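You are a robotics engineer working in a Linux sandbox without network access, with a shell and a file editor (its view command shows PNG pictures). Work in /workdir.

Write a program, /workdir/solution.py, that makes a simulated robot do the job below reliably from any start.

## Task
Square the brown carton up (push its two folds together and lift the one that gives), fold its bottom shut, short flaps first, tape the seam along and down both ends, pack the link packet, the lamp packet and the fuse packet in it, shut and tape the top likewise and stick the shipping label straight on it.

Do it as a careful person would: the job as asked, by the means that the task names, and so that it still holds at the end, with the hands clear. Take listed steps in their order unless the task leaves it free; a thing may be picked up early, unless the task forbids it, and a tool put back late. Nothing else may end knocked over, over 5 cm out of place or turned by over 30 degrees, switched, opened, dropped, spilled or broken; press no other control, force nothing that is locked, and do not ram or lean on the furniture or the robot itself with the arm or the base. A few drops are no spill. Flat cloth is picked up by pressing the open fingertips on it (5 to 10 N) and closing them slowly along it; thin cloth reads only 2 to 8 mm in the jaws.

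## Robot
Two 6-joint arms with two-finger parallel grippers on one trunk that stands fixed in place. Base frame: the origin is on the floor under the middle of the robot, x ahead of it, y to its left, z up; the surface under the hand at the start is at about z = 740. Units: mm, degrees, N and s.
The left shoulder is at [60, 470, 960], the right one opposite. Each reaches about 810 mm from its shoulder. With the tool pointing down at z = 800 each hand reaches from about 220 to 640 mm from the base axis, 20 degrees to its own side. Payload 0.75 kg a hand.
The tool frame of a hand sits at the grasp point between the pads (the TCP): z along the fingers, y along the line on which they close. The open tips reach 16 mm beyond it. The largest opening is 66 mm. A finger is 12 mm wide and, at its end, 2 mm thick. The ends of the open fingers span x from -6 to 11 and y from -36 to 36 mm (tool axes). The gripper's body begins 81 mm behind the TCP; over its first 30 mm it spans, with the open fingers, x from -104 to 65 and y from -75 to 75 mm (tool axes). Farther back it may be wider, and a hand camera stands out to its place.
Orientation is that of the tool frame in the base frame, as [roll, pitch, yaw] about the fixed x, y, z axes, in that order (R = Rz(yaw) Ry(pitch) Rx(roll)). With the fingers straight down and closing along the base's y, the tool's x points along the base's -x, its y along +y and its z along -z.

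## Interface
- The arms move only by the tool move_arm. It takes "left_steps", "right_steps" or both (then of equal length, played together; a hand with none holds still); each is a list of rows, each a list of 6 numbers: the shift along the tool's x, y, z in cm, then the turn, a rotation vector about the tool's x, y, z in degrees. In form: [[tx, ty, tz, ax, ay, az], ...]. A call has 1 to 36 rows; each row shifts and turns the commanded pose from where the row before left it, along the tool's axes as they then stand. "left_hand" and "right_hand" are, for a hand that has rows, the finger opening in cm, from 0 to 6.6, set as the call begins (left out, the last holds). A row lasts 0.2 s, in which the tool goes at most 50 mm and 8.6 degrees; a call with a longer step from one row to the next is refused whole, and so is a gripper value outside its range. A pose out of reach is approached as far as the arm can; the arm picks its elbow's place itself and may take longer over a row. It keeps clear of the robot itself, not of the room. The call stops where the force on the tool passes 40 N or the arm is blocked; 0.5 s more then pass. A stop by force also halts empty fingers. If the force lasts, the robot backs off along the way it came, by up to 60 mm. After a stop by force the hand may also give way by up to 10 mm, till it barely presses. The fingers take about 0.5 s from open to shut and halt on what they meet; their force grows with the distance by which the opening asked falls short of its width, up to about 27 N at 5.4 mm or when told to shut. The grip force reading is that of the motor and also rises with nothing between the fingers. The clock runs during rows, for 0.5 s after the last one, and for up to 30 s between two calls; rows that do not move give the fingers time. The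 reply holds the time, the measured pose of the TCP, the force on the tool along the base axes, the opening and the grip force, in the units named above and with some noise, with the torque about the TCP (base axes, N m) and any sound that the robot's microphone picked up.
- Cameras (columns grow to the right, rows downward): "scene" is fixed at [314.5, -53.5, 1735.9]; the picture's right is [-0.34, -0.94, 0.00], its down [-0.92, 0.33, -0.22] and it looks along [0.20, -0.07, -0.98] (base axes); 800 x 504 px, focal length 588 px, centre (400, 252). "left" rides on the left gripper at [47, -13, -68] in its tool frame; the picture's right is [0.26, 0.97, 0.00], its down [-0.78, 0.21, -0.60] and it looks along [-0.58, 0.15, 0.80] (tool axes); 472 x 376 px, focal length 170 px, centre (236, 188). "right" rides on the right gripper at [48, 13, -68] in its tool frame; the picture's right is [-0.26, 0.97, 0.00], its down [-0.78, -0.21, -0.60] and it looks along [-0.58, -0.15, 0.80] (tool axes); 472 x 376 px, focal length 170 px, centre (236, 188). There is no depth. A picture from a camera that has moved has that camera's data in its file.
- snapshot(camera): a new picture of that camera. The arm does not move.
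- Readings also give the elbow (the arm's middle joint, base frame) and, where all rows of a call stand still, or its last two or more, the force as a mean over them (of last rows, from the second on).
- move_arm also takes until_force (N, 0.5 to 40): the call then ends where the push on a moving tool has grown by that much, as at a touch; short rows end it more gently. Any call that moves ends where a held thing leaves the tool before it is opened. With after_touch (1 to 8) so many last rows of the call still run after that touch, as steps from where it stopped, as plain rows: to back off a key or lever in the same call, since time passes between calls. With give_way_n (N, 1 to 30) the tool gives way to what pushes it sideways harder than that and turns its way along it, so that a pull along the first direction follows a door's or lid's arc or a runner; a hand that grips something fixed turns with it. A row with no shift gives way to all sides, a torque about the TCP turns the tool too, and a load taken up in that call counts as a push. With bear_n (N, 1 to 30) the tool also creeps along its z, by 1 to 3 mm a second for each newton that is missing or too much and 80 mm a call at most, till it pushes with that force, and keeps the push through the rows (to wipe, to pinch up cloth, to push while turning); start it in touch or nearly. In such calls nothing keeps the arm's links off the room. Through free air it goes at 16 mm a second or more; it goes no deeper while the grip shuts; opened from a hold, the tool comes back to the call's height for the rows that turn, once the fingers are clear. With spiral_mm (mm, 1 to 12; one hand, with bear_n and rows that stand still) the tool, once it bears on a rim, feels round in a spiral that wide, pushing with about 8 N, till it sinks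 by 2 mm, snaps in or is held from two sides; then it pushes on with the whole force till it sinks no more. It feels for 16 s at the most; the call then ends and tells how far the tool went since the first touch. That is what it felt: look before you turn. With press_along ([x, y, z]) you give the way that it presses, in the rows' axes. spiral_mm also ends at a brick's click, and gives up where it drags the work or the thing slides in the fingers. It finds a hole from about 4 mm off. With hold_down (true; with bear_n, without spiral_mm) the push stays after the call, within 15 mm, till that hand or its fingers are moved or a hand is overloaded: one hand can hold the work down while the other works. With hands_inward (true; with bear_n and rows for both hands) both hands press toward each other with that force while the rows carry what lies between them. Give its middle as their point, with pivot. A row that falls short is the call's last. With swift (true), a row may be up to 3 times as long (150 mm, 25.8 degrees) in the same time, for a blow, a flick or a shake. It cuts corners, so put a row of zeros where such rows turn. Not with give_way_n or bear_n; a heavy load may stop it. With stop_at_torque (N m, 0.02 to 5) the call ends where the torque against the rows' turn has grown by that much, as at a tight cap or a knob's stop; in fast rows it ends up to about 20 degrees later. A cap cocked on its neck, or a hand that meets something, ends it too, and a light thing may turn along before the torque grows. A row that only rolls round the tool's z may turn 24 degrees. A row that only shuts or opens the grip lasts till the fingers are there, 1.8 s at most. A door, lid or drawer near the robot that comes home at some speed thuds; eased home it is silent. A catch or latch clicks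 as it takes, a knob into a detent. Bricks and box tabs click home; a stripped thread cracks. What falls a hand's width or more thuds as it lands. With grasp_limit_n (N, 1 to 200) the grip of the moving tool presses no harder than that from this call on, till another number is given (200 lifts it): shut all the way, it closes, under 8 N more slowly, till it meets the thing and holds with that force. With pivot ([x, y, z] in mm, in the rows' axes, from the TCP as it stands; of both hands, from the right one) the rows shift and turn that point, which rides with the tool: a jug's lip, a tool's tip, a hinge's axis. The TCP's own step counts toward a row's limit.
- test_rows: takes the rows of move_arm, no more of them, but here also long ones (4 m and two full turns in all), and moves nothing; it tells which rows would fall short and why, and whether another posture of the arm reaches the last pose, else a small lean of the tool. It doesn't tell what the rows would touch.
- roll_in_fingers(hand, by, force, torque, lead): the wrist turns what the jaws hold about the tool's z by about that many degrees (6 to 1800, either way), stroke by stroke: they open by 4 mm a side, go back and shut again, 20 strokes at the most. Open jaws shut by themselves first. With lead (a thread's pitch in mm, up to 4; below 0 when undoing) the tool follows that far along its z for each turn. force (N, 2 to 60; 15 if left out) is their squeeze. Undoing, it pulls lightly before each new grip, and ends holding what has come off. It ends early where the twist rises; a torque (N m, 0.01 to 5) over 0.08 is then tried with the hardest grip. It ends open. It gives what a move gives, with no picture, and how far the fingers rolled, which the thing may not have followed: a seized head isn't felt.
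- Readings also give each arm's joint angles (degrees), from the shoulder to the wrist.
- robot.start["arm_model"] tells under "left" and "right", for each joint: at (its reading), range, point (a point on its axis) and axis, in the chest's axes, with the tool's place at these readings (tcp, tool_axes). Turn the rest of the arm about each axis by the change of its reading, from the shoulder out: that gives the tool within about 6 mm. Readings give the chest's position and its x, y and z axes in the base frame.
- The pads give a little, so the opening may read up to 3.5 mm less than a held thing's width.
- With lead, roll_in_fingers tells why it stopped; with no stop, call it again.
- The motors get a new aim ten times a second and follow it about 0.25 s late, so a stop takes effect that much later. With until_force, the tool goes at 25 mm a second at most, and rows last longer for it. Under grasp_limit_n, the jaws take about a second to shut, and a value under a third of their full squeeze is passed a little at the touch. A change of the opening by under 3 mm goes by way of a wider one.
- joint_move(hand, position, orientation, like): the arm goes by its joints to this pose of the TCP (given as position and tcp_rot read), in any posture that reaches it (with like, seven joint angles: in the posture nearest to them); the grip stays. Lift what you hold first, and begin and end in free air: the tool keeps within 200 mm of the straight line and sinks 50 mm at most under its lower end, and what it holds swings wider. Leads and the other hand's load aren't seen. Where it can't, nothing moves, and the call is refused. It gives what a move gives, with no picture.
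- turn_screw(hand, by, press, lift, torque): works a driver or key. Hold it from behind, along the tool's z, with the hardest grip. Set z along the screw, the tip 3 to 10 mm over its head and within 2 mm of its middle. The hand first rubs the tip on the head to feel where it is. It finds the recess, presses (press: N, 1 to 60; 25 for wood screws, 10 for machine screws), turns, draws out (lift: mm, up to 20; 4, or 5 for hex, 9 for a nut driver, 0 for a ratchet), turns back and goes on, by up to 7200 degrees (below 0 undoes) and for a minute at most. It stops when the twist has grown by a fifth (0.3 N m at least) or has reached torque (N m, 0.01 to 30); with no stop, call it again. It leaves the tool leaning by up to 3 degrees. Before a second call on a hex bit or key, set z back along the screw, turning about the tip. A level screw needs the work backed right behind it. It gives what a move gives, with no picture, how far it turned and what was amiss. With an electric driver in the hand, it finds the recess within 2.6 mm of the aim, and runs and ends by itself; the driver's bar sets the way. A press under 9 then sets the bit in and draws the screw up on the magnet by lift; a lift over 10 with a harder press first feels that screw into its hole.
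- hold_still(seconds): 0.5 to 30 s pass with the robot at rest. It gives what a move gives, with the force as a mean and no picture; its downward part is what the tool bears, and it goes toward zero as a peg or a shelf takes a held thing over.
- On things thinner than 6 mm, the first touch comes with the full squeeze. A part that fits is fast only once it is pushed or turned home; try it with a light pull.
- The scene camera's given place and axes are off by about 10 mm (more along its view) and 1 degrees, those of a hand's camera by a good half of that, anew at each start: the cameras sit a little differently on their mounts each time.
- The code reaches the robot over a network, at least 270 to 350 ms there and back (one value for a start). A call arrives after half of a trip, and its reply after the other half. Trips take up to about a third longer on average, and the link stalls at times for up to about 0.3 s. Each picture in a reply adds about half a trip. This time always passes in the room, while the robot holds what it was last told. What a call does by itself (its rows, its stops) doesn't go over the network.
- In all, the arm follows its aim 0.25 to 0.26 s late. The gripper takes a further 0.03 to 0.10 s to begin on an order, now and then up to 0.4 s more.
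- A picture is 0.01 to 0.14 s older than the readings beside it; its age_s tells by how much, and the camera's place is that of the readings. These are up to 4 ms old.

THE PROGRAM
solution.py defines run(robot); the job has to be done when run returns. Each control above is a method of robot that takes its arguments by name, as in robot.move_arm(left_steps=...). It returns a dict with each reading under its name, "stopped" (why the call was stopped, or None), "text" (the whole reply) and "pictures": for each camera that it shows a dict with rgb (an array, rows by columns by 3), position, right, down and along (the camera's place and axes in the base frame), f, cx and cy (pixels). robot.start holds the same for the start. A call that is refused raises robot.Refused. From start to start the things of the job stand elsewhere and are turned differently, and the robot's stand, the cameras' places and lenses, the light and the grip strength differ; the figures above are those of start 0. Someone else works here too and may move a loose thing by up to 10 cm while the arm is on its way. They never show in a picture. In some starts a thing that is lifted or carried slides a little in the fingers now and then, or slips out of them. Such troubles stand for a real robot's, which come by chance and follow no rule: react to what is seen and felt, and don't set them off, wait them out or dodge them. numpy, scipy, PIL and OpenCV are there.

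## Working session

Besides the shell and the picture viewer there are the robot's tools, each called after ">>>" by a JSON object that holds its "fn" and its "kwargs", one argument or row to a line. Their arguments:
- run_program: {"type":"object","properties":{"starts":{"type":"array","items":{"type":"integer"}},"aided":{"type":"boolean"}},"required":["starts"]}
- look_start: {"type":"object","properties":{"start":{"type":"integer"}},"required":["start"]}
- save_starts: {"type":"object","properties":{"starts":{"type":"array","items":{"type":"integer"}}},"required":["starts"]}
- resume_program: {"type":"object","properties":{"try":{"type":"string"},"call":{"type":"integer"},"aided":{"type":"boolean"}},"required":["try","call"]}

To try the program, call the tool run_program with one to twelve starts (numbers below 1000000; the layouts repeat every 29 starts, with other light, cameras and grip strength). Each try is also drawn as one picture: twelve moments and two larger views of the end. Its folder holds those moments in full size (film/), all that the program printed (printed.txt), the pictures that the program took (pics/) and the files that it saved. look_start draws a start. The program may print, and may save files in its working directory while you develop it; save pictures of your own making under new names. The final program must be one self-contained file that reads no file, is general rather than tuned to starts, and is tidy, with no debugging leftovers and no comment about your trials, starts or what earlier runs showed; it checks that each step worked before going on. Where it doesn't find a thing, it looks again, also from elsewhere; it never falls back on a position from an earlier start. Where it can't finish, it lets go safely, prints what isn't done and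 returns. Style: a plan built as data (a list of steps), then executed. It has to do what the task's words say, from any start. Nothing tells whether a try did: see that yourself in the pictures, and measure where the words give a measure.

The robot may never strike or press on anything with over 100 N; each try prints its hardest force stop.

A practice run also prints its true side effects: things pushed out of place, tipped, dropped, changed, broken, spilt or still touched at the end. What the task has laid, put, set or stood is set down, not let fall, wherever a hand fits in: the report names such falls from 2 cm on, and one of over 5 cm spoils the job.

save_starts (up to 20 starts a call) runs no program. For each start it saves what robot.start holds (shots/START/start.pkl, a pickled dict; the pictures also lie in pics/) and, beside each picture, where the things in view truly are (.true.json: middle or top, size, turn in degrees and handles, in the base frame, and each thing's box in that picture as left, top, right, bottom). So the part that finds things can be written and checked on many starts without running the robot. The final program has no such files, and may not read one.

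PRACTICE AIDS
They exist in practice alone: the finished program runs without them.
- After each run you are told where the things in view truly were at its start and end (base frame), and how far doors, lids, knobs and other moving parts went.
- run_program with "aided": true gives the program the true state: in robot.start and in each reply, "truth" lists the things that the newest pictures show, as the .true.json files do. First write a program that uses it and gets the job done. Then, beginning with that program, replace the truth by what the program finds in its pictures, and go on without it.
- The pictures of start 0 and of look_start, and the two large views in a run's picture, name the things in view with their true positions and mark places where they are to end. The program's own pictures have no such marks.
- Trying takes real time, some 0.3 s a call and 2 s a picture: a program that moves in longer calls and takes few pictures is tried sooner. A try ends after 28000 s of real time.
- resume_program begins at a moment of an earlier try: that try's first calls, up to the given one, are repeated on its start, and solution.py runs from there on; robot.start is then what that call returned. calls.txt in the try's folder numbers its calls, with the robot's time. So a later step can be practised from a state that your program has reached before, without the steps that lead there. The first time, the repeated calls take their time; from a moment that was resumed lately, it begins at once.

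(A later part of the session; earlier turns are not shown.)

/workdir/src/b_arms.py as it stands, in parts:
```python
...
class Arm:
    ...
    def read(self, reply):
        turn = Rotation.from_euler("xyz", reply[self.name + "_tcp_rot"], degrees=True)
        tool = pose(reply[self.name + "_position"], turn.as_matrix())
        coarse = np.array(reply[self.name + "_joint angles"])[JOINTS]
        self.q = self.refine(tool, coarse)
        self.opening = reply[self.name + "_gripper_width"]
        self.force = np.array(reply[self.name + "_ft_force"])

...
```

```bash
cd /workdir && cat dev/lib.py dev/ed.py dev/sum.sh dev/lg.sh dev/tc.sh; cat dev/base.py | head -40
```

```text
import os,glob,pickle,time,sys,json
os.environ.setdefault('OMP_NUM_THREADS','1')
for _f in sorted(glob.glob('/workdir/src/*.py')): exec(compile(open(_f).read(),_f,'exec'))
np.set_printoptions(precision=1, suppress=True, linewidth=200)
sys.path.append('/workdir/tmp')
from mont import mont
def draw(view,parts=(),s=1.0,col=(0,255,0),im=None):
    if im is None: im=cv2.resize(cv2.cvtColor(np.uint8(view.rgb),cv2.COLOR_RGB2BGR),None,fx=s,fy=s,interpolation=cv2.INTER_CUBIC)
    if len(parts):
        for p in view.outline(parts,4)[2]: cv2.circle(im,tuple(np.int32((p+.5)*s*16-8)),12,col,-1,cv2.LINE_AA,4)
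    return im
class Proxy:
    def __init__(s,robot,n=0): s._r=robot; s.n=n; s.start=robot.start; s.last=robot.start; s.Refused=robot.Refused; s.truth={}; s.note(robot.start)
    def note(s,r):
        if 'truth' in r: s.truth={t['name'].replace('brown carton ',''):t for t in r['truth']}
        for l in r.get('text','').split('\n'):
            if l and not l.startswith(('left_','right_','time_s','chest','taken')) and 'joints allow' not in l and 'stops so far' not in l: print(f'  [{s.n}]',l[:200])
    def __getattr__(s,k):
        def f(**kw):
            s.n+=1; r=getattr(s._r,k)(**kw); s.note(r)
            if 'time_s' in r: s.last=r
            return r
        return f
def sig(r): return np.r_[r['time_s'],r['left_joint angles'],r['right_joint angles']]
def check(b,name,wait=True):
    if wait: b.wait(0.5)
    keep(b)
    p=b.robot; d={k:v for k,v in b.__dict__.items() if k!='robot'}
    pickle.dump((sig(p.last),p.n,d),open(f'ck_{name}.pkl','wb')); print(f'CK {name} call {p.n} t {p.last["time_s"]}')
def saved(run,call):
    f=open(f'/workdir/runs/{run}/states.pkl','rb'); best=None
    while True:
        try: n,d=pickle.load(f)
        except EOFError: return best
        if n<=call: best=d
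def keep(b):
    with open('states.pkl','ab') as f: pickle.dump((b.robot.n,{k:v for k,v in b.__dict__.items() if k not in('robot','views')}),f)
def begin(robot,run=None,call=None,cls=None):
    sys.stdout=open('log.txt','w',buffering=1)
    cls=cls or globals().get('Job',Bench); p=Proxy(robot)
    if run:
        b=cls.__new__(cls); b.__dict__.update(saved(run,call)); b.robot=p; p.n=call; b.resumed=run
        fresh=cls(Proxy(type('R',(),dict(start=pickle.load(open('/workdir/shots/0/start.pkl','rb')),Refused=None))))
        for o,n in [(b,fresh)]+[(b.arms[h],fresh.arms[h]) for h in HANDS]:
            for k,v in n.__dict__.items(): o.__dict__.setdefault(k,v)
        return b
    if robot.start['time_s']>0:
        best=None
        for f in sorted(glob.glob('/workdir/runs/*/ck_*.pkl'),key=os.path.getmtime)[::-1][:600]:
            try: s,n,d=pickle.load(open(f,'rb'))
            except Exception: continue
            e=abs(s-sig(robot.start)).sum()
            if best is None or e<best[0]: best=(e,f,n,d)
            if e<.01: break
        b=cls.__new__(cls); b.__dict__.update(best[3]); b.robot=p; p.n=best[2]; b.resumed=best[1].split('ck_')[-1][:-4]; print('resumed',best[1][13:],round(best[0],1))
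        return b
    b=cls(p); b.resumed=None; return b
def tr(b):
    T=b.robot.truth; o=''
    for n,t in T.items():
        if 'now' in t: o+=f" {''.join(w[0] for w in n.split()[:2])}={t['now']:.0f}"
        elif n in('brown carton','red tape gun'): o+=f" {n.split()[-1]}={np.array(t['centre'],int)} y{t['yaw']:.0f} t{t['tilt']}"
    return o
def st(b,h):
    a=b.arms[h]; return f"{h[0]}: tip {at(a.now,TIP)} err {at(a.now,TIP)-at(a.aimed,TIP)} dq {a.q-a.goal} F {a.force} w {a.opening}"
FILM=[]
def shot(b,name='scene',centre=(430,-170,800),size=520,parts=(),tag='',px=380):
    v=b.look(name); im=draw(v,parts)
    if name=='scene':
        c=v.project(np.array(centre,float)); r=size/2*v.f/np.linalg.norm(v.camera[:3,3]-centre); s=px/(2*r)
        im=cv2.warpAffine(im,np.array([[s,0,px/2-s*c[0]],[0,s,px*.4-s*c[1]]]),(px,int(px*.8)),flags=cv2.INTER_CUBIC)
    else: im=cv2.resize(im[::-1,::-1],(px,int(px*.8)),interpolation=cv2.INTER_AREA)
    im=np.uint8(255*(im/255.)**.75); cv2.putText(im,f'{b.robot.n} {tag}',(3,14),0,.45,(0,255,255),1)
    FILM.append(im); mont(FILM,'m.png',4); return v
START=int(os.getcwd().split('start')[-1].split('_')[0]) if 'start' in os.getcwd() else -1
def tg(b):
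    t=b.robot.truth.get('red tape gun')
    if not t: return 'no gun'
    I=inv(b.right.now); c=at(I,t['centre']); h=at(I,t['handles'][0]) if 'handles' in t else c*0; d=c-h
    return f"gun tilt {t['tilt']} in tool: c {c} h {h} swing {np.degrees(np.arctan2(d[0],d[2])):.1f} pry {np.degrees(np.arctan2(d[1],np.hypot(d[0],d[2]))):.1f} low {t['foot_top_z'][0]}"
def true_roller(b):
    """roller frame in the tool: z=u, y=v, x=-w"""
    t=b.robot.truth['red tape gun']; I=inv(b.right.now); c=at(I,t['centre']); d=c-at(I,t['handles'][0])
    R=spin(Y*np.degrees(np.arctan2(d[0],d[2]))); return pose(c+R@[0,-51,143],R)
def s2(b,h,P=None):
    a=b.arms[h]; P=TIP if P is None else P[:3,3]; return f"{h[0]} {at(a.now,P).round()} e{(at(a.now,P)-at(a.aimed,P)).round()} F{a.force.round()}".replace('.','')
DRY=False
_take=Body.take
def _logged(b,r):
    o=_take(b,r); keep(b)
    with open('joints.txt','a') as f:
        for h,a in b.arms.items():
            J=a.jacobian(a.q); tau=-(np.degrees(J[:3].T@a.force)/1000+J[3:].T@np.array(r[h+'_moment']))
            f.write(' '.join(f'{v:.3f}' for v in np.r_[h=='right',a.q,a.refine(a.told,a.refine(a.told,a.goal))-a.q,tau,a.sag(a.q)])+'\n')
    return o
Body.take=_logged
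_look=Bench.look
def _kept(b,name):
    v=_look(b,name)
    pickle.dump(dict(name=name,png=cv2.imencode('.png',np.uint8(v.rgb))[1],f=v.f,centre=v.centre,camera=v.camera,balance=v.balance,
        arms={h:(a.now,a.opening,a.q,[a.base@F for F in a.frames(a.q+a.offset)]) for h,a in b.arms.items()},truth=b.robot.truth,state=getattr(b,'carton',None)),open(f'v{b.robot.n:03d}_{name}.pkl','wb'))
    return v
Bench.look=_kept
def load_view(f):
    d=pickle.load(open(f,'rb')); C=d['camera']
    v=View(d['name'],dict(rgb=cv2.imdecode(d['png'],1),f=d['f'],cx=d['centre'][0]+.5,cy=d['centre'][1]+.5,position=C[:3,3],along=C[:3,2],right=C[:3,0]),d['balance'])
    for h,(T,w,q,F) in d['arms'].items(): v.blockers+=placed(fingers(round(w))+HAND_SOLIDS*(h!=v.name),T)+[(s,F[k]) for k,s in LINK_SOLIDS.items() if h!=v.name]
    v.truth,v.arms,v.state=d['truth'],d['arms'],d['state']; return v
def true_skew(T):
    for n,f in (('left wall',lambda a:a),('right wall',lambda a:a),('back wall',lambda a:180-a)):
        if n in T: return f(T[n]['now'])
    return 90.
SIDES=('front','right','back','left')
def true_state(T,guess):
    s=np.array(guess,float); s[SKEW]=true_skew(T) if any(n+' wall' in T for n in SIDES) else s[SKEW]
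    names=['brown carton']+[n+' wall' for n in SIDES[1:]]+[f'{n} {e} flap' for e in ('bottom','top') for n in SIDES]
    for i,n in enumerate(names[4:]):
        if n in T: s[5+i]=T[n]['now']
    def res(x):
        t=s.copy(); t[:4]=x[:4]; M,parts=carton_model(t)
        r=[at(P,S.points.mean(0))+Z*x[4]-T[n]['centre'] for n,(S,P) in zip(names,parts) if n in T]
        if 'inside' in T: r.append(at(parts[0][1],[100,-42,70])+Z*x[4]-T['inside']['top'])
        return np.r_[np.ravel(r),.002*(x[:4]-s[:4])]
    o=least_squares(res,np.r_[s[:4],0]); s[:4]=o.x[:4]; true_state.extra=(round(o.x[4],1),round(abs(o.fun).max(),1)); return s
def see(b,tag='',name='scene'):
    v=shot(b,name,tag=str(tag))
    if not DRY: b.carton=true_state(b.robot.truth,b.carton); print(tag,'|',b.carton[:5],b.carton[5:].round().astype(int),*true_state.extra)
    return carton_model(b.carton)[0]
def heard(b): return ' '.join(l for l in b.robot.last.get('text','').split('\n') if l.startswith('heard'))

def thumb(v,parts,centre,tag,px=300,size=560):
    im=draw(v,parts)
    if v.name=='scene':
        c=v.project(np.array(centre,float)); r=size/2*v.f/np.linalg.norm(v.camera[:3,3]-centre); s=px/(2*r)
        im=cv2.warpAffine(im,np.array([[s,0,px/2-s*c[0]],[0,s,px*.4-s*c[1]]]),(px,int(px*.8)),flags=cv2.INTER_CUBIC)
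    else: im=cv2.resize(im[::-1,::-1],(px,int(px*.8)),interpolation=cv2.INTER_AREA)
    im=np.uint8(255*(im/255.)**.75); cv2.putText(im,tag,(3,14),0,.45,(0,255,255),1); return im
def _hook(cls,name,after):
    f=getattr(cls,name)
    def g(b,*a,**k):
        r=f(b,*a,**k)
        if not DRY:
            try: after(b,r,*a,**k)
            except Exception as e: print('hook',name,repr(e))
        return r
    setattr(cls,name,g)
_best=best_fit
def best_fit(*a,**k):
    r=_best(*a,**k); SH.append(round(float(r[0]),2)); return r
SH=[]
def who(skip=('g','after','_located','_found','locate','find','_trace','play','move','stay','swing','reach','grip','_logged','take')):
    f=sys._getframe(1)
    while f.f_code.co_name in skip: f=f.f_back
    return f'{f.f_code.co_name}:{f.f_lineno}'
def _located(b,r,*a,**k):
    o=f'[{b.robot.n}] loc {who()} {b.carton[:5].round()} {SH[-1]}'
    if b.robot.truth:
        t=true_state(b.robot.truth,b.carton); e=b.carton-t; E=FLAPS[b.upper_end]; o+=f' err {e[:5]} fl {t[E].round()} {b.carton[E][::2].round()}'
        if abs(true_state.extra[0])>2 or true_state.extra[1]>3: o+=f' !{true_state.extra[0]},{true_state.extra[1]}'
    print(o)
def _found(b,r,*names,**k):
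    o=f'[{b.robot.n}] find'
    for n in names:
        t=[t for m,t in b.robot.truth.items() if m in(n+' packet','red tape '+n,'shipping '+n)]
        o+=f' {n}{b.places[n].round()}'
        if t:
            e=b.places[n]-np.r_[t[0]['centre'][:2],t[0]['yaw']+90*(n=='label')]; e[2]=wrap(e[2],180)
            if abs(e).max()>2.5: o+=f'E{e.round()}'
    print(o,SH[-len(names):])
def _trace(b,r,*a,**k):
    with open('trace.txt','a') as f: f.write(f"[{b.robot.n}] {who()} "+' '.join(s2(b,h,pose(b.arms[h].spot))+f' w{b.arms[h].opening:.0f}' for h in a[0])+' '+str(b.robot.last.get('heard') or '')+'\n')
_hook(Bench,'locate',_located); _hook(Bench,'find',_found); _hook(Body,'play',_trace)
def _named(f):
    def g(b,*a):
        if not DRY: keep(b)
        print(f'DO {f.__name__} {" ".join(map(str,a))} call {b.robot.n} t {b.robot.last["time_s"]:.0f}')
        try: f(b,*a)
        except Trouble:
            import traceback; print('  at',[f'{f.name}:{f.lineno}' for f in traceback.extract_tb(sys.exc_info()[2]) if f.name!='g'][:4],b.robot.n); raise
    return g
def steps(b,first=0,last=None,skip=0,tries=None,upto=None):
    for i,step in list(enumerate(PLAN))[first:last]:
        if not DRY: keep(b)
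        print(f'STEP {i} {step.what} call {b.robot.n} t {b.robot.last["time_s"]:.0f}')
        acts=[(_named(f),*a) for f,*a in step.actions][skip if i==first else 0:upto]
        if not attempt(b,step._replace(actions=acts,tries=tries or step.tries)): print('FAILED'); return False
    if not DRY: keep(b)
    print(f'END call {b.robot.n} t {b.robot.last["time_s"]:.0f}'); return True
def _gun(b,r,*a):
    o=f'[{b.robot.n}] gun {who()} roller {b.roller[:3,3]} swing {spin_of(b.roller)[1]:.1f} w{b.right.opening}'
    if 'red tape gun' in b.robot.truth: o+=f" err {at(b.right.held[0][1],[0,0,29])-at(inv(b.right.now),b.robot.truth['red tape gun']['centre'])} true swing {tg(b).split('swing')[1][:5]}"
    print(o)
def _label(b,r,*a):
    t=b.robot.truth.get('shipping label'); print(f'[{b.robot.n}] label',r,SH[-1],t and (at(inv(b.rim),t['centre']),wrap(t['yaw']-b.carton[2],90),t.get('tilt')))
_hook(Taping,'gauge_gun',_gun); _hook(Labelling,'gauge_label',_label)
def gun_true(b,snap='scene'):
    """true roller place in the true rim frame, real lean and side swing"""
    b.robot.snapshot(camera=snap); T=b.robot.truth; t=T.get('red tape gun')
    if not t: return 'no gun'
    s=true_state(T,b.carton); I=inv(pose(carton_model(s)[0][:3,3]+(48+true_state.extra[0])*Z,spin(Z*s[2])))
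    c=at(I,t['centre']); d=c-at(I,t['handles'][0]); v=(I@b.right.now)[:3,1]; w=unit(np.cross(d,v)); u=spin(-w*10.4)@unit(d); v=np.cross(w,u)
    return f"roller {(c+143.5*u-52*v).round()} lean {np.degrees(np.arctan2(-u[0],-u[2])):.0f} side {np.degrees(np.arcsin(u[1])):.0f} nom {at(inv(b.rim)@b.right.now,b.roller[:3,3]).round()} w{b.right.opening} F{b.right.force.round()} c{s[:3].round()}".replace('. ',' ').replace('.]',']')
def _rolled(b,r,stops,*a,**k):
    if b.robot.truth and ROLL_LOG: print(f'[{b.robot.n}] roll',stops[-1],'off',np.round(a[0]) if a else '','miss',r.round(),gun_true(b))
ROLL_LOG=True
_hook(Taping,'roll',_rolled)
def sub(f,a,b,n=1):
    f='/workdir/'+(f if '/' in f else [g for g in __import__('glob').glob('src/'+f+'*')][0])
    s=open(f).read(); assert s.count(a)>=1,(f,a); assert n==0 or s.count(a)==1,('many',f,a); open(f,'w').write(s.replace(a,b))
#!/bin/bash
# sum.sh RUN : troubles of each start
for d in /workdir/runs/$1_start*; do echo "== ${d##*start} $(grep -E '^END|^FAILED' $d/log.txt)"; grep -E "^Trying|^  at|leant|thud|Error" $d/log.txt | sed -E "s/[]['\"]//g; s/Trying to [^:]*: /    /; s/a move was stopped: stopped in //; s/\(the readings.*//; s/; the commanded.*//" | cut -c1-130; done
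#!/bin/bash
# lg.sh RUN FROMPATTERN [TOPATTERN]
sed -n "/$2/,/${3:-zzzz}/p" /workdir/runs/$1/log.txt | sed -E 's/ +/ /g; s/\. / /g; s/\.\]/]/g; s/\[ /[/g; s/ \]/]/g; s/-0([] ])/0\1/g' | cut -c1-170
#!/bin/bash
# tc.sh RUN FROM TO : trace lines
awk -v a=$2 -v b=$3 '{n=substr($1,2)+0} n>=a && n<=b' /workdir/runs/$1/trace.txt | sed -E 's/ +/ /g; s/\[ /[/g; s/-0([] ])/0\1/g'
import numpy as np, cv2, pickle, time
from scipy.spatial.transform import Rotation as Rot
from scipy.optimize import least_squares
np.set_printoptions(precision=1, suppress=True, linewidth=200)
J6=[0,1,3,4,5,6]
def unit(v):
    v=np.asarray(v,float); return v/np.linalg.norm(v)
def rot(axis,deg): return Rot.from_rotvec(unit(axis)*np.radians(deg)).as_matrix()
def pose(p=(0,0,0),R=np.eye(3)):
    T=np.eye(4); T[:3,:3]=R; T[:3,3]=p; return T
def inv(T):
    return pose(-T[:3,:3].T@T[:3,3],T[:3,:3].T)
def app(T,P): return np.asarray(P,float)@T[:3,:3].T+T[:3,3]
def aim(z,x=None,y=None):
    z=unit(z)
    if x is not None:
        x=np.asarray(x,float); x=unit(x-z*(x@z)); return np.c_[x,np.cross(z,x),z]
    y=np.asarray(y,float); y=unit(y-z*(y@z)); return np.c_[np.cross(y,z),y,z]
def blend(A,B,s):
    r=Rot.from_matrix(A[:3,:3].T@B[:3,:3]).as_rotvec()
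    return pose(A[:3,3]+(B[:3,3]-A[:3,3])*s,A[:3,:3]@Rot.from_rotvec(r*s).as_matrix())
def gap(A,B):
    return np.linalg.norm(A[:3,3]-B[:3,3]),np.degrees(Rot.from_matrix(A[:3,:3].T@B[:3,:3]).magnitude())
class Chain:
    def __init__(s,start,side):
        m=start['arm_model'][side]
        s.at=np.array(m['at'])[J6]; s.rng=np.array(m['range'])[J6]
        s.pt=np.array(m['point'])[J6]+[0,0,960]; s.ax=np.array([unit(m['axis'][j]) for j in J6])
        R=Rot.from_matrix(np.array(m['tool_axes']).T).as_matrix()
        s.T0=pose(np.array(m['tcp'])+[0,0,960],R)
    def fk(s,q,jac=False):
        T=np.eye(4); P=[];A=[]
        for i in range(6):
            P.append(app(T,s.pt[i])); A.append(T[:3,:3]@s.ax[i])
            R=cv2.Rodrigues(s.ax[i]*np.radians(q[i]-s.at[i]))[0]
            T=T@pose(s.pt[i]-R@s.pt[i],R)
        T=T@s.T0
        if not jac: return T
        P=np.array(P);A=np.array(A)
        return T,np.r_[np.cross(A,T[:3,3]-P).T,A.T],P,A
```

```bash
cd /workdir && cp solution.py dev/stub.py && cat > dev/build.sh <<'EOF'
#!/bin/bash
cd /workdir
{ cat <<'H'
"""Squares up a flat carton, tapes its bottom, packs three packets in it, tapes its top and labels it.

The job is the list PLAN at the end of the file. Units are mm, degrees, N and s; poses are 4 x 4 matrices.
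"""
H
cat src/*.py; } > solution.py
python -m pyflakes solution.py 2>/dev/null; python -c "import ast;ast.parse(open('/workdir/solution.py').read())"; wc solution.py; awk 'length>124' solution.py | wc -l
EOF
chmod +x dev/build.sh && dev/build.sh && head -30 solution.py
```

```text
  2304  14010 114398 solution.py
2
"""Squares up a flat carton, tapes its bottom, packs three packets in it, tapes its top and labels it.

The job is the list PLAN at the end of the file. Units are mm, degrees, N and s; poses are 4 x 4 matrices.
"""
import collections
import contextlib
import functools
import itertools
import re

import cv2
import numpy as np
from scipy.optimize import least_squares
from scipy.spatial import ConvexHull
from scipy.spatial.transform import Rotation

HANDS = ("left", "right")
TABLE = 740.0
X, Y, Z = np.eye(3)


# ---------------------------------------------------------------- geometry

def unit(v):
    v = np.asarray(v, float)
    return v / np.maximum(np.linalg.norm(v, axis=-1, keepdims=True), 1e-12)


def spin(degrees):
    """Rotation matrix of a rotation vector given in degrees."""
```

>>> {"fn": "run_program", "kwargs": {
  "starts": [100,101,102,103,104,105]
}}

```text
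start 100: the program ran to its end; ended at 1108 s after 581 calls; force stops 0; side effects: none; picture: runs/063_start100/film.png
truly, at the start (base frame, mm): link packet middle [394.0, -19.0, 757.0], turned 65.0 degrees; brown carton inside top [381.0, -203.0, 813.0], turned -98.0 degrees; lamp packet middle [386.0, 150.0, 759.0], turned 14.0 degrees; fuse packet middle [273.0, 158.0, 755.0], turned -139.0 degrees; shipping label middle [530.0, 16.0, 815.0], turned -90.0 degrees; brown carton back wall middle [403.0, -348.0, 751.0], turned to 178.0 degrees (shut 90.0, open 0.0); brown carton back bottom flap middle [320.0, -336.0, 751.0], turned to 0.0 degrees (shut 90.0, open 0.0); brown carton front bottom flap middle [339.0, -198.0, 742.0], turned to 0.0 degrees (shut 90.0, open 0.0); brown carton left wall middle [427.0, -179.0, 748.0], turned to 2.0 degrees (shut 90.0, open 0.0); brown carton left bottom flap middle [347.0, -168.0, 748.0], turned to 0.0 degrees (shut 90.0, open 0.0); brown carton back top flap middle [486.0, -359.0, 751.0], turned to 0.0 degrees (shut 90.0, open 0.0); brown carton front top flap middle [506.0, -220.0, 742.0], turned to 0.0 degrees (shut 90.0, open 0.0); brown carton left top flap middle [506.0, -190.0, 748.0], turned to 0.0 degrees (shut 90.0, open 0.0); red tape gun middle [427.0, -567.0, 769.0], turned 15.0 degrees; carton leaflet middle [720.0, -293.0, 873.0], turned -86.0 degrees; label feeder middle [563.0, 16.0, 777.0], turned -90.0 degrees
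truly, at the end (base frame, mm): brown carton middle [440.0, -170.0, 790.0], turned -91.0 degrees; shipping label middle [332.0, -168.0, 840.0], turned 180.0 degrees; red tape gun middle [435.0, -568.0, 769.0], turned 15.0 degrees; brown carton right wall middle [366.0, -272.0, 790.0], turned to 88.6 degrees (shut 90.0, open 0.0); brown carton right top flap middle [366.0, -236.0, 834.0], turned to 89.9 degrees (shut 90.0, open 0.0); brown carton back top flap middle [332.0, -171.0, 838.0], turned to 90.2 degrees (shut 90.0, open 0.0); brown carton front top flap middle [404.0, -169.0, 838.0], turned to 90.2 degrees (shut 90.0, open 0.0)
truly, parts that move: brown carton back wall turns from 90 (shut) to 0 (open) degrees: 178 at the start, 45 to 178 on the way, 91.4 at the end; brown carton back bottom flap turns from 90 (shut) to 0 (open) degrees: 0 at the start, 0 to 90.4 on the way, 90 at the end; brown carton front bottom flap turns from 90 (shut) to 0 (open) degrees: 0 at the start, 0 to 90.4 on the way, 90 at the end; brown carton left wall turns from 90 (shut) to 0 (open) degrees: 2 at the start, 2 to 135 on the way, 88.6 at the end; brown carton left bottom flap turns from 90 (shut) to 0 (open) degrees: 0 at the start, 0 to 112 on the way, 89.7 at the end; brown carton back top flap turns from 90 (shut) to 0 (open) degrees: 0 at the start, -0.7 to 90.4 on the way, 90.2 at the end; brown carton front top flap turns from 90 (shut) to 0 (open) degrees: 0 at the start, -1.7 to 90.3 on the way, 90.2 at the end; brown carton left top flap turns from 90 (shut) to 0 (open) degrees: 0 at the start, 0 to 110.8 on the way, 89.9 at the end
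Trying to pack the fuse packet: a move was stopped: stopped in row 4 (left hand): the held thing left the tool; the commanded pose is now the measured one.
The carton is packed, taped and labelled.

start 101: the program ran to its end; ended at 995 s after 542 calls; force stops 0; side effects: none; picture: runs/063_start101/film.png
truly, at the start (base frame, mm): brown carton middle [470.0, -190.0, 742.0], turned -90.0 degrees; link packet middle [347.0, 15.0, 757.0], turned -4.0 degrees; brown carton inside top [428.0, -190.0, 813.0], turned -90.0 degrees; lamp packet middle [449.0, 82.0, 759.0], turned 128.0 degrees; fuse packet middle [462.0, 171.0, 755.0], turned 82.0 degrees; shipping label middle [623.0, 40.0, 815.0], turned -90.0 degrees; brown carton back bottom flap middle [386.0, -330.0, 751.0], turned to 0.0 degrees (shut 90.0, open 0.0); brown carton front bottom flap middle [386.0, -190.0, 742.0], turned to 0.0 degrees (shut 90.0, open 0.0); brown carton left bottom flap middle [390.0, -160.0, 748.0], turned to 0.0 degrees (shut 90.0, open 0.0); brown carton back wall middle [470.0, -330.0, 751.0], turned to 178.0 degrees (shut 90.0, open 0.0); brown carton left wall middle [470.0, -160.0, 748.0], turned to 2.0 degrees (shut 90.0, open 0.0); brown carton back top flap middle [554.0, -330.0, 751.0], turned to 0.0 degrees (shut 90.0, open 0.0); brown carton left top flap middle [550.0, -160.0, 748.0], turned to 0.0 degrees (shut 90.0, open 0.0); brown carton front top flap middle [554.0, -190.0, 742.0], turned to 0.0 degrees (shut 90.0, open 0.0); label feeder middle [656.0, 40.0, 777.0], turned -90.0 degrees
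truly, at the end (base frame, mm): brown carton middle [458.0, -173.0, 790.0], turned -92.0 degrees; shipping label middle [354.0, -169.0, 840.0], turned 178.0 degrees; red tape gun middle [511.0, -555.0, 769.0], turned 11.0 degrees; brown carton right wall middle [382.0, -273.0, 790.0], turned to 88.3 degrees (shut 90.0, open 0.0); brown carton right top flap middle [382.0, -238.0, 834.0], turned to 89.9 degrees (shut 90.0, open 0.0); brown carton back top flap middle [350.0, -172.0, 838.0], turned to 90.2 degrees (shut 90.0, open 0.0); brown carton front top flap middle [422.0, -171.0, 838.0], turned to 90.1 degrees (shut 90.0, open 0.0)
truly, parts that move: brown carton back bottom flap turns from 90 (shut) to 0 (open) degrees: 0 at the start, 0 to 90.3 on the way, 90 at the end; brown carton front bottom flap turns from 90 (shut) to 0 (open) degrees: 0 at the start, -0.6 to 90.4 on the way, 90 at the end; brown carton left bottom flap turns from 90 (shut) to 0 (open) degrees: 0 at the start, 0 to 112.4 on the way, 89.7 at the end; brown carton back wall turns from 90 (shut) to 0 (open) degrees: 178 at the start, 45 to 178 on the way, 91.7 at the end; brown carton left wall turns from 90 (shut) to 0 (open) degrees: 2 at the start, 2 to 135 on the way, 88.3 at the end; brown carton back top flap turns from 90 (shut) to 0 (open) degrees: 0 at the start, -1.3 to 90.4 on the way, 90.2 at the end; brown carton left top flap turns from 90 (shut) to 0 (open) degrees: 0 at the start, 0 to 112.3 on the way, 89.9 at the end; brown carton front top flap turns from 90 (shut) to 0 (open) degrees: 0 at the start, -1.7 to 90.3 on the way, 90.1 at the end
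The carton is packed, taped and labelled.

start 102: the program ran to its end; ended at 341 s after 187 calls; force stops 0; side effects: ks lamp is still touched; picture: runs/063_start102/film.png
truly, at the start (base frame, mm): brown carton middle [392.0, -207.0, 742.0], turned -74.0 degrees; link packet middle [426.0, -25.0, 757.0], turned 54.0 degrees; brown carton inside top [351.0, -218.0, 813.0], turned -74.0 degrees; lamp packet middle [626.0, -52.0, 759.0], turned -93.0 degrees; fuse packet middle [375.0, 95.0, 755.0], turned -180.0 degrees; shipping label middle [631.0, 86.0, 815.0], turned -74.0 degrees; brown carton back wall middle [429.0, -342.0, 751.0], turned to 178.0 degrees (shut 90.0, open 0.0); brown carton back top flap middle [510.0, -319.0, 751.0], turned to 0.0 degrees (shut 90.0, open 0.0); brown carton back bottom flap middle [348.0, -364.0, 751.0], turned to 0.0 degrees (shut 90.0, open 0.0); brown carton front top flap middle [472.0, -185.0, 742.0], turned to 0.0 degrees (shut 90.0, open 0.0); brown carton left wall middle [384.0, -178.0, 748.0], turned to 2.0 degrees (shut 90.0, open 0.0); brown carton front bottom flap middle [311.0, -230.0, 742.0], turned to 0.0 degrees (shut 90.0, open 0.0); red tape gun middle [526.0, -519.0, 769.0], turned 14.0 degrees; brown carton left top flap middle [461.0, -157.0, 748.0], turned to 0.0 degrees (shut 90.0, open 0.0); brown carton left bottom flap middle [307.0, -199.0, 748.0], turned to 0.0 degrees (shut 90.0, open 0.0); carton leaflet middle [817.0, -258.0, 873.0], turned -91.0 degrees
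truly, at the end (base frame, mm): brown carton middle [392.0, -207.0, 742.0], turned -74.0 degrees; link packet middle [473.0, 195.0, 757.0], turned 0.0 degrees; brown carton inside top [351.0, -218.0, 813.0], turned -74.0 degrees; lamp packet middle [635.0, -46.0, 760.0], turned -93.0 degrees; fuse packet middle [378.0, 214.0, 755.0], turned -90.0 degrees; shipping label middle [631.0, 86.0, 815.0], turned -74.0 degrees; label feeder middle [663.0, 95.0, 777.0], turned -74.0 degrees; brown carton left top flap middle [461.0, -157.0, 748.0], turned to 0.0 degrees (shut 90.0, open 0.0); brown carton front top flap middle [472.0, -185.0, 742.0], turned to 0.0 degrees (shut 90.0, open 0.0); carton leaflet middle [817.0, -258.0, 873.0], turned -91.0 degrees; brown carton left wall middle [384.0, -178.0, 748.0], turned to 2.0 degrees (shut 90.0, open 0.0); brown carton back top flap middle [510.0, -319.0, 751.0], turned to 0.0 degrees (shut 90.0, open 0.0); brown carton back wall middle [429.0, -342.0, 751.0], turned to 178.0 degrees (shut 90.0, open 0.0); brown carton left bottom flap middle [307.0, -199.0, 748.0], turned to 0.0 degrees (shut 90.0, open 0.0); brown carton front bottom flap middle [311.0, -230.0, 742.0], turned to 0.0 degrees (shut 90.0, open 0.0); brown carton back bottom flap middle [348.0, -364.0, 751.0], turned to 0.0 degrees (shut 90.0, open 0.0)
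truly, parts that move: brown carton back wall turns from 90 (shut) to 0 (open) degrees: 178 at the start, 178 to 178 on the way, 178 at the end; brown carton back top flap turns from 90 (shut) to 0 (open) degrees: 0 at the start, 0 to 0 on the way, 0 at the end; brown carton back bottom flap turns from 90 (shut) to 0 (open) degrees: 0 at the start, 0 to 0 on the way, 0 at the end; brown carton front top flap turns from 90 (shut) to 0 (open) degrees: 0 at the start, 0 to 0 on the way, 0 at the end; brown carton left wall turns from 90 (shut) to 0 (open) degrees: 2 at the start, 2 to 2 on the way, 2 at the end; brown carton front bottom flap turns from 90 (shut) to 0 (open) degrees: 0 at the start, 0 to 0 on the way, 0 at the end; brown carton left top flap turns from 90 (shut) to 0 (open) degrees: 0 at the start, 0 to 0 on the way, 0 at the end; brown carton left bottom flap turns from 90 (shut) to 0 (open) degrees: 0 at the start, 0 to 0 on the way, 0 at the end
Trying to lay the packets aside: 6.74 is not a number from 0 to 6.6.
Trying to lay the packets aside: cannot find the lamp.
Trying to lay the packets aside: cannot find the lamp.
Trying to lay the packets aside: cannot find the lamp.
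Not done: lay the packets aside; square the carton up; shut and tape its bottom; turn it over; pack the link packet; pack the lamp packet; pack the fuse packet; shut and tape its top; lay the label on; press the label on and see that it is straight; bring the hands clear.

start 103: the program ran to its end; ended at 1029 s after 562 calls; force stops 0; side effects: none; picture: runs/063_start103/film.png
truly, at the start (base frame, mm): brown carton middle [385.0, -182.0, 742.0], turned -65.0 degrees; link packet middle [371.0, 178.0, 757.0], turned -98.0 degrees; brown carton inside top [347.0, -200.0, 813.0], turned -65.0 degrees; lamp packet middle [502.0, 49.0, 759.0], turned 17.0 degrees; fuse packet middle [379.0, 86.0, 755.0], turned 55.0 degrees; shipping label middle [591.0, 106.0, 815.0], turned -87.0 degrees; brown carton left bottom flap middle [300.0, -189.0, 748.0], turned to 0.0 degrees (shut 90.0, open 0.0); brown carton left wall middle [372.0, -155.0, 748.0], turned to 2.0 degrees (shut 90.0, open 0.0); brown carton front bottom flap middle [309.0, -218.0, 742.0], turned to 0.0 degrees (shut 90.0, open 0.0); brown carton left top flap middle [444.0, -121.0, 748.0], turned to 0.0 degrees (shut 90.0, open 0.0); brown carton front top flap middle [461.0, -146.0, 742.0], turned to 0.0 degrees (shut 90.0, open 0.0); brown carton back bottom flap middle [369.0, -344.0, 751.0], turned to 0.0 degrees (shut 90.0, open 0.0); brown carton back wall middle [445.0, -308.0, 751.0], turned to 178.0 degrees (shut 90.0, open 0.0); label feeder middle [624.0, 108.0, 777.0], turned -87.0 degrees; brown carton back top flap middle [521.0, -273.0, 751.0], turned to 0.0 degrees (shut 90.0, open 0.0)
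truly, at the end (base frame, mm): brown carton middle [441.0, -179.0, 790.0], turned -94.0 degrees; shipping label middle [334.0, -173.0, 840.0], turned 176.0 degrees; red tape gun middle [508.0, -531.0, 769.0], turned -6.0 degrees; brown carton right wall middle [362.0, -277.0, 790.0], turned to 88.6 degrees (shut 90.0, open 0.0); brown carton right top flap middle [364.0, -241.0, 834.0], turned to 89.9 degrees (shut 90.0, open 0.0); brown carton back top flap middle [333.0, -174.0, 838.0], turned to 90.2 degrees (shut 90.0, open 0.0); brown carton front top flap middle [405.0, -176.0, 838.0], turned to 90.2 degrees (shut 90.0, open 0.0)
truly, parts that move: brown carton left bottom flap turns from 90 (shut) to 0 (open) degrees: 0 at the start, 0 to 108.5 on the way, 89.7 at the end; brown carton left wall turns from 90 (shut) to 0 (open) degrees: 2 at the start, 2 to 135 on the way, 88.6 at the end; brown carton front bottom flap turns from 90 (shut) to 0 (open) degrees: 0 at the start, 0 to 90.4 on the way, 90 at the end; brown carton left top flap turns from 90 (shut) to 0 (open) degrees: 0 at the start, 0 to 112.5 on the way, 89.9 at the end; brown carton front top flap turns from 90 (shut) to 0 (open) degrees: 0 at the start, -1.3 to 90.3 on the way, 90.2 at the end; brown carton back bottom flap turns from 90 (shut) to 0 (open) degrees: 0 at the start, 0 to 90.3 on the way, 90 at the end; brown carton back wall turns from 90 (shut) to 0 (open) degrees: 178 at the start, 45 to 178 on the way, 91.4 at the end; brown carton back top flap turns from 90 (shut) to 0 (open) degrees: 0 at the start, -0.3 to 90.4 on the way, 90.2 at the end
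Trying to lay the packets aside: the lamp packet is not in the fingers.
The carton is packed, taped and labelled.

start 104: the program ran to its end; ended at 1044 s after 562 calls; force stops 0; side effects: none; picture: runs/063_start104/film.png
truly, at the start (base frame, mm): brown carton middle [429.0, -224.0, 742.0], turned -79.0 degrees; link packet middle [397.0, -30.0, 757.0], turned -91.0 degrees; brown carton inside top [388.0, -232.0, 813.0], turned -79.0 degrees; lamp packet middle [450.0, 132.0, 759.0], turned 19.0 degrees; fuse packet middle [327.0, 136.0, 755.0], turned -6.0 degrees; shipping label middle [564.0, 44.0, 815.0], turned -93.0 degrees; brown carton left bottom flap middle [345.0, -209.0, 748.0], turned to 0.0 degrees (shut 90.0, open 0.0); brown carton front bottom flap middle [347.0, -240.0, 742.0], turned to 0.0 degrees (shut 90.0, open 0.0); brown carton left wall middle [423.0, -194.0, 748.0], turned to 2.0 degrees (shut 90.0, open 0.0); brown carton back bottom flap middle [373.0, -377.0, 751.0], turned to 0.0 degrees (shut 90.0, open 0.0); brown carton back wall middle [455.0, -361.0, 751.0], turned to 178.0 degrees (shut 90.0, open 0.0); brown carton left top flap middle [502.0, -179.0, 748.0], turned to 0.0 degrees (shut 90.0, open 0.0); brown carton front top flap middle [511.0, -208.0, 742.0], turned to 0.0 degrees (shut 90.0, open 0.0); brown carton back top flap middle [538.0, -346.0, 751.0], turned to 0.0 degrees (shut 90.0, open 0.0); label feeder middle [597.0, 42.0, 777.0], turned -93.0 degrees; red tape gun middle [499.0, -575.0, 769.0], turned 22.0 degrees
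truly, at the end (base frame, mm): brown carton middle [443.0, -178.0, 790.0], turned -94.0 degrees; shipping label middle [338.0, -169.0, 840.0], turned 175.0 degrees; red tape gun middle [498.0, -572.0, 769.0], turned 22.0 degrees; brown carton right wall middle [365.0, -276.0, 790.0], turned to 88.7 degrees (shut 90.0, open 0.0); brown carton right top flap middle [367.0, -240.0, 834.0], turned to 89.9 degrees (shut 90.0, open 0.0); brown carton right bottom flap middle [367.0, -240.0, 745.0], turned to 89.7 degrees (shut 90.0, open 0.0); brown carton back top flap middle [336.0, -174.0, 838.0], turned to 90.2 degrees (shut 90.0, open 0.0); brown carton front top flap middle [408.0, -176.0, 838.0], turned to 90.1 degrees (shut 90.0, open 0.0)
truly, parts that move: brown carton left bottom flap turns from 90 (shut) to 0 (open) degrees: 0 at the start, 0 to 116.4 on the way, 89.7 at the end; brown carton front bottom flap turns from 90 (shut) to 0 (open) degrees: 0 at the start, -0.1 to 90.4 on the way, 90 at the end; brown carton left wall turns from 90 (shut) to 0 (open) degrees: 2 at the start, 2 to 135 on the way, 88.7 at the end; brown carton back bottom flap turns from 90 (shut) to 0 (open) degrees: 0 at the start, 0 to 90.3 on the way, 90 at the end; brown carton back wall turns from 90 (shut) to 0 (open) degrees: 178 at the start, 45 to 178 on the way, 91.3 at the end; brown carton left top flap turns from 90 (shut) to 0 (open) degrees: 0 at the start, 0 to 111.8 on the way, 89.9 at the end; brown carton front top flap turns from 90 (shut) to 0 (open) degrees: 0 at the start, -1.5 to 90.3 on the way, 90.1 at the end; brown carton back top flap turns from 90 (shut) to 0 (open) degrees: 0 at the start, -0.5 to 90.4 on the way, 90.2 at the end
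Trying to pack the lamp packet: a move was stopped: stopped in row 4 (left hand): the held thing left the tool; the commanded pose is now the measured one.
The carton is packed, taped and labelled.

start 105: the program ran to its end; ended at 1016 s after 552 calls; force stops 0; side effects: none; picture: runs/063_start105/film.png
truly, at the start (base frame, mm): brown carton middle [441.0, -103.0, 742.0], turned -82.0 degrees; link packet middle [463.0, 92.0, 757.0], turned -78.0 degrees; brown carton inside top [399.0, -109.0, 813.0], turned -82.0 degrees; lamp packet middle [501.0, 209.0, 759.0], turned -105.0 degrees; fuse packet middle [378.0, 301.0, 755.0], turned 89.0 degrees; shipping label middle [663.0, 144.0, 815.0], turned -87.0 degrees; brown carton left bottom flap middle [357.0, -84.0, 748.0], turned to 0.0 degrees (shut 90.0, open 0.0); brown carton front bottom flap middle [357.0, -114.0, 742.0], turned to 0.0 degrees (shut 90.0, open 0.0); brown carton back bottom flap middle [376.0, -253.0, 751.0], turned to 0.0 degrees (shut 90.0, open 0.0); brown carton left wall middle [437.0, -74.0, 748.0], turned to 2.0 degrees (shut 90.0, open 0.0); brown carton back wall middle [459.0, -242.0, 751.0], turned to 178.0 degrees (shut 90.0, open 0.0); brown carton left top flap middle [516.0, -63.0, 748.0], turned to 0.0 degrees (shut 90.0, open 0.0); brown carton front top flap middle [524.0, -92.0, 742.0], turned to 0.0 degrees (shut 90.0, open 0.0); brown carton back top flap middle [542.0, -231.0, 751.0], turned to 0.0 degrees (shut 90.0, open 0.0)
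truly, at the end (base frame, mm): brown carton middle [455.0, -179.0, 790.0], turned -94.0 degrees; shipping label middle [349.0, -173.0, 840.0], turned 176.0 degrees; brown carton right wall middle [376.0, -277.0, 790.0], turned to 88.9 degrees (shut 90.0, open 0.0); brown carton right top flap middle [378.0, -242.0, 834.0], turned to 89.9 degrees (shut 90.0, open 0.0); red tape gun middle [584.0, -495.0, 769.0], turned -6.0 degrees; brown carton back top flap middle [347.0, -174.0, 838.0], turned to 90.3 degrees (shut 90.0, open 0.0); brown carton front top flap middle [419.0, -177.0, 838.0], turned to 90.1 degrees (shut 90.0, open 0.0)
truly, parts that move: brown carton left bottom flap turns from 90 (shut) to 0 (open) degrees: 0 at the start, 0 to 109.2 on the way, 89.7 at the end; brown carton front bottom flap turns from 90 (shut) to 0 (open) degrees: 0 at the start, 0 to 90.4 on the way, 90 at the end; brown carton back bottom flap turns from 90 (shut) to 0 (open) degrees: 0 at the start, -1.1 to 90.3 on the way, 89.9 at the end; brown carton left wall turns from 90 (shut) to 0 (open) degrees: 2 at the start, 2 to 135 on the way, 88.9 at the end; brown carton back wall turns from 90 (shut) to 0 (open) degrees: 178 at the start, 45 to 178 on the way, 91.1 at the end; brown carton left top flap turns from 90 (shut) to 0 (open) degrees: 0 at the start, 0 to 110.5 on the way, 89.9 at the end; brown carton front top flap turns from 90 (shut) to 0 (open) degrees: 0 at the start, -1.6 to 90.3 on the way, 90.1 at the end; brown carton back top flap turns from 90 (shut) to 0 (open) degrees: 0 at the start, -0.7 to 90.4 on the way, 90.3 at the end
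Trying to pack the lamp packet: a move was stopped: stopped in row 4 (left hand): the held thing left the tool; the commanded pose is now the measured one.
Trying to pack the lamp packet: a move was stopped: stopped in row 4 (left hand): the held thing left the tool; the commanded pose is now the measured one.
The carton is packed, taped and labelled.
```

View /workdir/runs/063_start104/film.png

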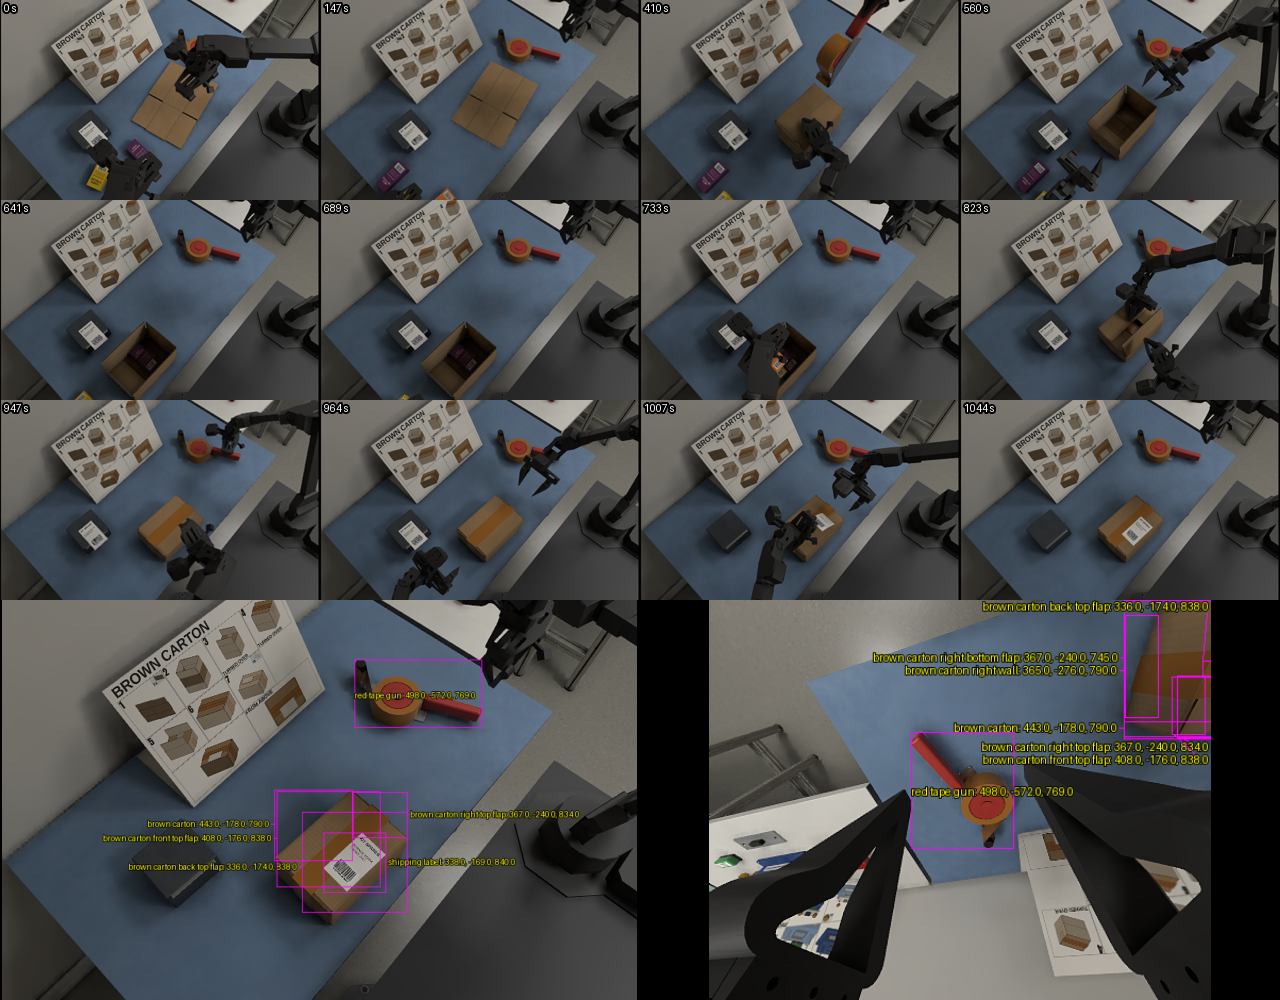

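```bash
cd /workdir && ls runs/063_start104 runs/063_start104/film && ls runs/063_start104/pics | wc -l && ls runs/063_start104/pics | tail -30 && cat dev/walls.py dev/tapes.py && head -20 runs/063_start104/calls.txt; grep -h "left the tool" runs/0[56]*/log.txt | grep Trying | sed -E 's/; the comm.*//' | sort | uniq -c
```

```text
runs/063_start104:
calls.txt
film
film.png
pics
printed.txt
solution.py

runs/063_start104/film:
00_0s.png
01_147s.png
02_410s.png
03_560s.png
04_641s.png
05_689s.png
06_733s.png
07_823s.png
08_947s.png
09_964s.png
10_1007s.png
11_1044s.png
428
553_left.json
553_left.png
554_right.json
554_right.png
556_scene.json
556_scene.png
557_left.json
557_left.png
558_right.json
558_right.png
562_scene.json
562_scene.png
563_left.json
563_left.png
570_scene.json
570_scene.png
571_right.json
571_right.png
576_scene.json
576_scene.png
577_right.json
577_right.png
590_scene.json
590_scene.png
591_right.json
591_right.png
592_scene.json
592_scene.png
593_right.json
593_right.png
"""python dev/walls.py RUN... : rectified end walls and top at each check_tape"""
import sys; sys.path.insert(0,'/workdir/dev')
from lib import *
rows=[]
for r in sys.argv[1:]:
    r=r.rstrip('/').split('/')[-1]
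    for l in open(f'/workdir/runs/{r}/log.txt'):
        if 'loc check_tape' not in l: continue
        n=int(l[1:l.index(']')]); c=saved(r,n+4)['carton']; F=pose(carton_model(c)[0][:3,3]+48*Z,spin(Z*c[2]))
        V={}
        for k in range(n-3,n+1):
            for f in glob.glob(f'/workdir/runs/{r}/v{k:03d}_*.pkl'): v=load_view(f); V[v.name]=v
        def rect(v,P): im=sample(v.rgb,v.project(at(F,P))); return np.uint8(255*(im/np.percentile(im,99)).clip(0,1)**.8)[...,::-1]
        y,z=np.meshgrid(np.arange(60,-60,-1.),np.arange(-90,5.),indexing='ij')
        L=rect(V['left'],np.dstack([y*0-103.5,y,z])); R=rect(V['right'],np.dstack([y*0+103.5,y,z]))[:,::-1]
        y,x=np.meshgrid(np.arange(60,-60,-1.),np.arange(-104,104.),indexing='ij'); M=rect(V['scene'],np.dstack([x,y,y*0+3.5]))
        im=np.hstack([L,L[:,:3]*0,M,L[:,:3]*0,R,L[:,:12]*0]).copy(); cv2.putText(im,f'{r[4:]} {n}',(110,12),0,.4,(255,0,0)); im[-4:]=0; im[:8,50]=255; im[:8,-63]=255; rows.append(im)
mont(rows,'/workdir/tmp/m.png',3)
import sys,re,glob
for d in [d for a in sys.argv[1:] for d in sorted(glob.glob(f'/workdir/runs/{a}*'))]:
    L=open(d+'/log.txt').read().split('DO lay_tape')[1:]
    for blk in L:
        o=d.split('/')[-1].replace('_start','/')+' '+blk.split()[1]+':'
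        for l in blk.split('\n'):
            if l.startswith(('STEP','DO stand')): break
            m=re.search(r'roll \((-?\d+), (-?\d+).*roller \[(.*?)\] lean (\S+) side (\S+)',l)
            if m and int(m[1]) not in(-128,220):
                p=[int(float(v)) for v in m[3].split()]; o+=f" {'W' if int(m[1])<-110 else 'T' if int(m[1])<0 else 'E' if int(m[1])>120 else 'L'}{p[1]:+d}/{int(float(m[5])):+d}"
            elif 'heard' in l: o+=' '+''.join(w.strip()[0].replace('s','S') for w in l.split(':')[1].split(','))
            elif l.startswith('Trying'): o+=' !'+l.split(': ')[-1][:28]
        print(o)
1 0.9 s joint_move
2 2.0 s joint_move
3 6.3 s move_arm
4 6.6 s snapshot
5 7.2 s snapshot
6 7.7 s snapshot
7 12.5 s move_arm
8 12.8 s snapshot
9 16.5 s move_arm
10 16.8 s snapshot
11 19.9 s move_arm
12 20.2 s snapshot
13 25.5 s move_arm
14 25.9 s snapshot
15 31.6 s move_arm
16 32.0 s snapshot
17 35.2 s move_arm
18 35.5 s snapshot
19 40.8 s move_arm
20 44.6 s move_arm
      1 Trying to lay the packets aside: a move was stopped: stopped in row 1 (left hand): the held thing left the tool
      1 Trying to lay the packets aside: a move was stopped: stopped in row 4 (right hand): the held thing left the tool
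      1 Trying to lay the packets aside: a move was stopped: stopped in row 5 (left hand): the held thing left the tool
      1 Trying to lay the packets aside: a move was stopped: stopped in row 9 (left hand): the held thing left the tool
      1 Trying to pack the lamp packet: a move was stopped: stopped in row 1 (left hand): the held thing left the tool
```

```bash
cd /workdir && for s in 100 104 105; do echo == $s; grep -n hold_still runs/063_start$s/calls.txt; done; sed -n 345,385p runs/063_start105/calls.txt | tr '\n' ';'; ls runs/063_start105/pics | grep png | sed -n 120,175p | tr '\n' ' '; ls runs/063_start105/film; cat runs/063_start105/pics/$(ls runs/063_start105/pics | grep json | sed -n 131p)
```

```text
== 100
140:140 288.6 s hold_still
392:392 744.4 s hold_still
== 104
133:133 265.4 s hold_still
350:350 656.8 s hold_still
== 105
98:98 201.1 s hold_still
312:312 589.5 s hold_still
336:336 624.1 s hold_still
345 639.2 s snapshot;346 639.8 s snapshot;347 640.4 s snapshot;348 641.2 s snapshot;349 641.8 s snapshot;350 642.4 s snapshot;351 643.0 s snapshot;352 643.5 s snapshot;353 648.9 s move_arm;354 649.2 s snapshot;355 649.8 s snapshot;356 651.4 s move_arm;357 652.8 s move_arm;358 654.9 s move_arm;359 656.5 s move_arm;360 656.8 s snapshot;361 662.8 s move_arm;362 663.1 s snapshot;363 663.7 s snapshot;364 665.1 s move_arm;365 666.2 s move_arm;366 667.2 s move_arm;367 671.3 s move_arm;368 672.7 s move_arm;369 675.7 s move_arm;370 676.1 s snapshot;371 676.6 s snapshot;372 677.2 s snapshot;373 677.7 s snapshot;374 678.2 s snapshot;375 683.8 s move_arm;376 684.1 s snapshot;377 684.6 s snapshot;378 685.3 s snapshot;379 685.9 s snapshot;380 686.4 s snapshot;381 689.8 s move_arm;382 690.1 s snapshot;383 690.7 s snapshot;384 692.2 s move_arm;385 693.3 s move_arm;327_scene.png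 328_left.png 329_right.png 331_scene.png 332_left.png 333_scene.png 334_left.png 335_right.png 337_scene.png 338_left.png 352_scene.png 353_left.png 354_right.png 355_scene.png 356_left.png 357_scene.png 358_left.png 359_right.png 361_scene.png 362_left.png 376_scene.png 377_left.png 378_right.png 379_scene.png 380_left.png 381_scene.png 382_left.png 383_right.png 385_scene.png 386_left.png 391_scene.png 393_scene.png 394_left.png 401_scene.png 402_left.png 403_scene.png 404_left.png 405_right.png 407_scene.png 408_left.png 409_scene.png 410_left.png 411_right.png 413_scene.png 414_left.png 421_scene.png 423_scene.png 424_left.png 430_scene.png 431_left.png 432_scene.png 433_left.png 434_right.png 436_scene.png 437_left.png 438_right.png 00_0s.png
01_132s.png
02_418s.png
03_531s.png
04_608s.png
05_657s.png
06_705s.png
07_796s.png
08_914s.png
09_936s.png
10_979s.png
11_1016s.png
{"position": [278.7, 368.1, 1089.3], "right": [-0.2284, 0.9735, 0.0021], "down": [0.7944, 0.185, 0.5785], "along": [0.5629, 0.1338, -0.8157], "f": 170.0, "cx": 236.0, "cy": 188.0, "age_s": 0.032}
```

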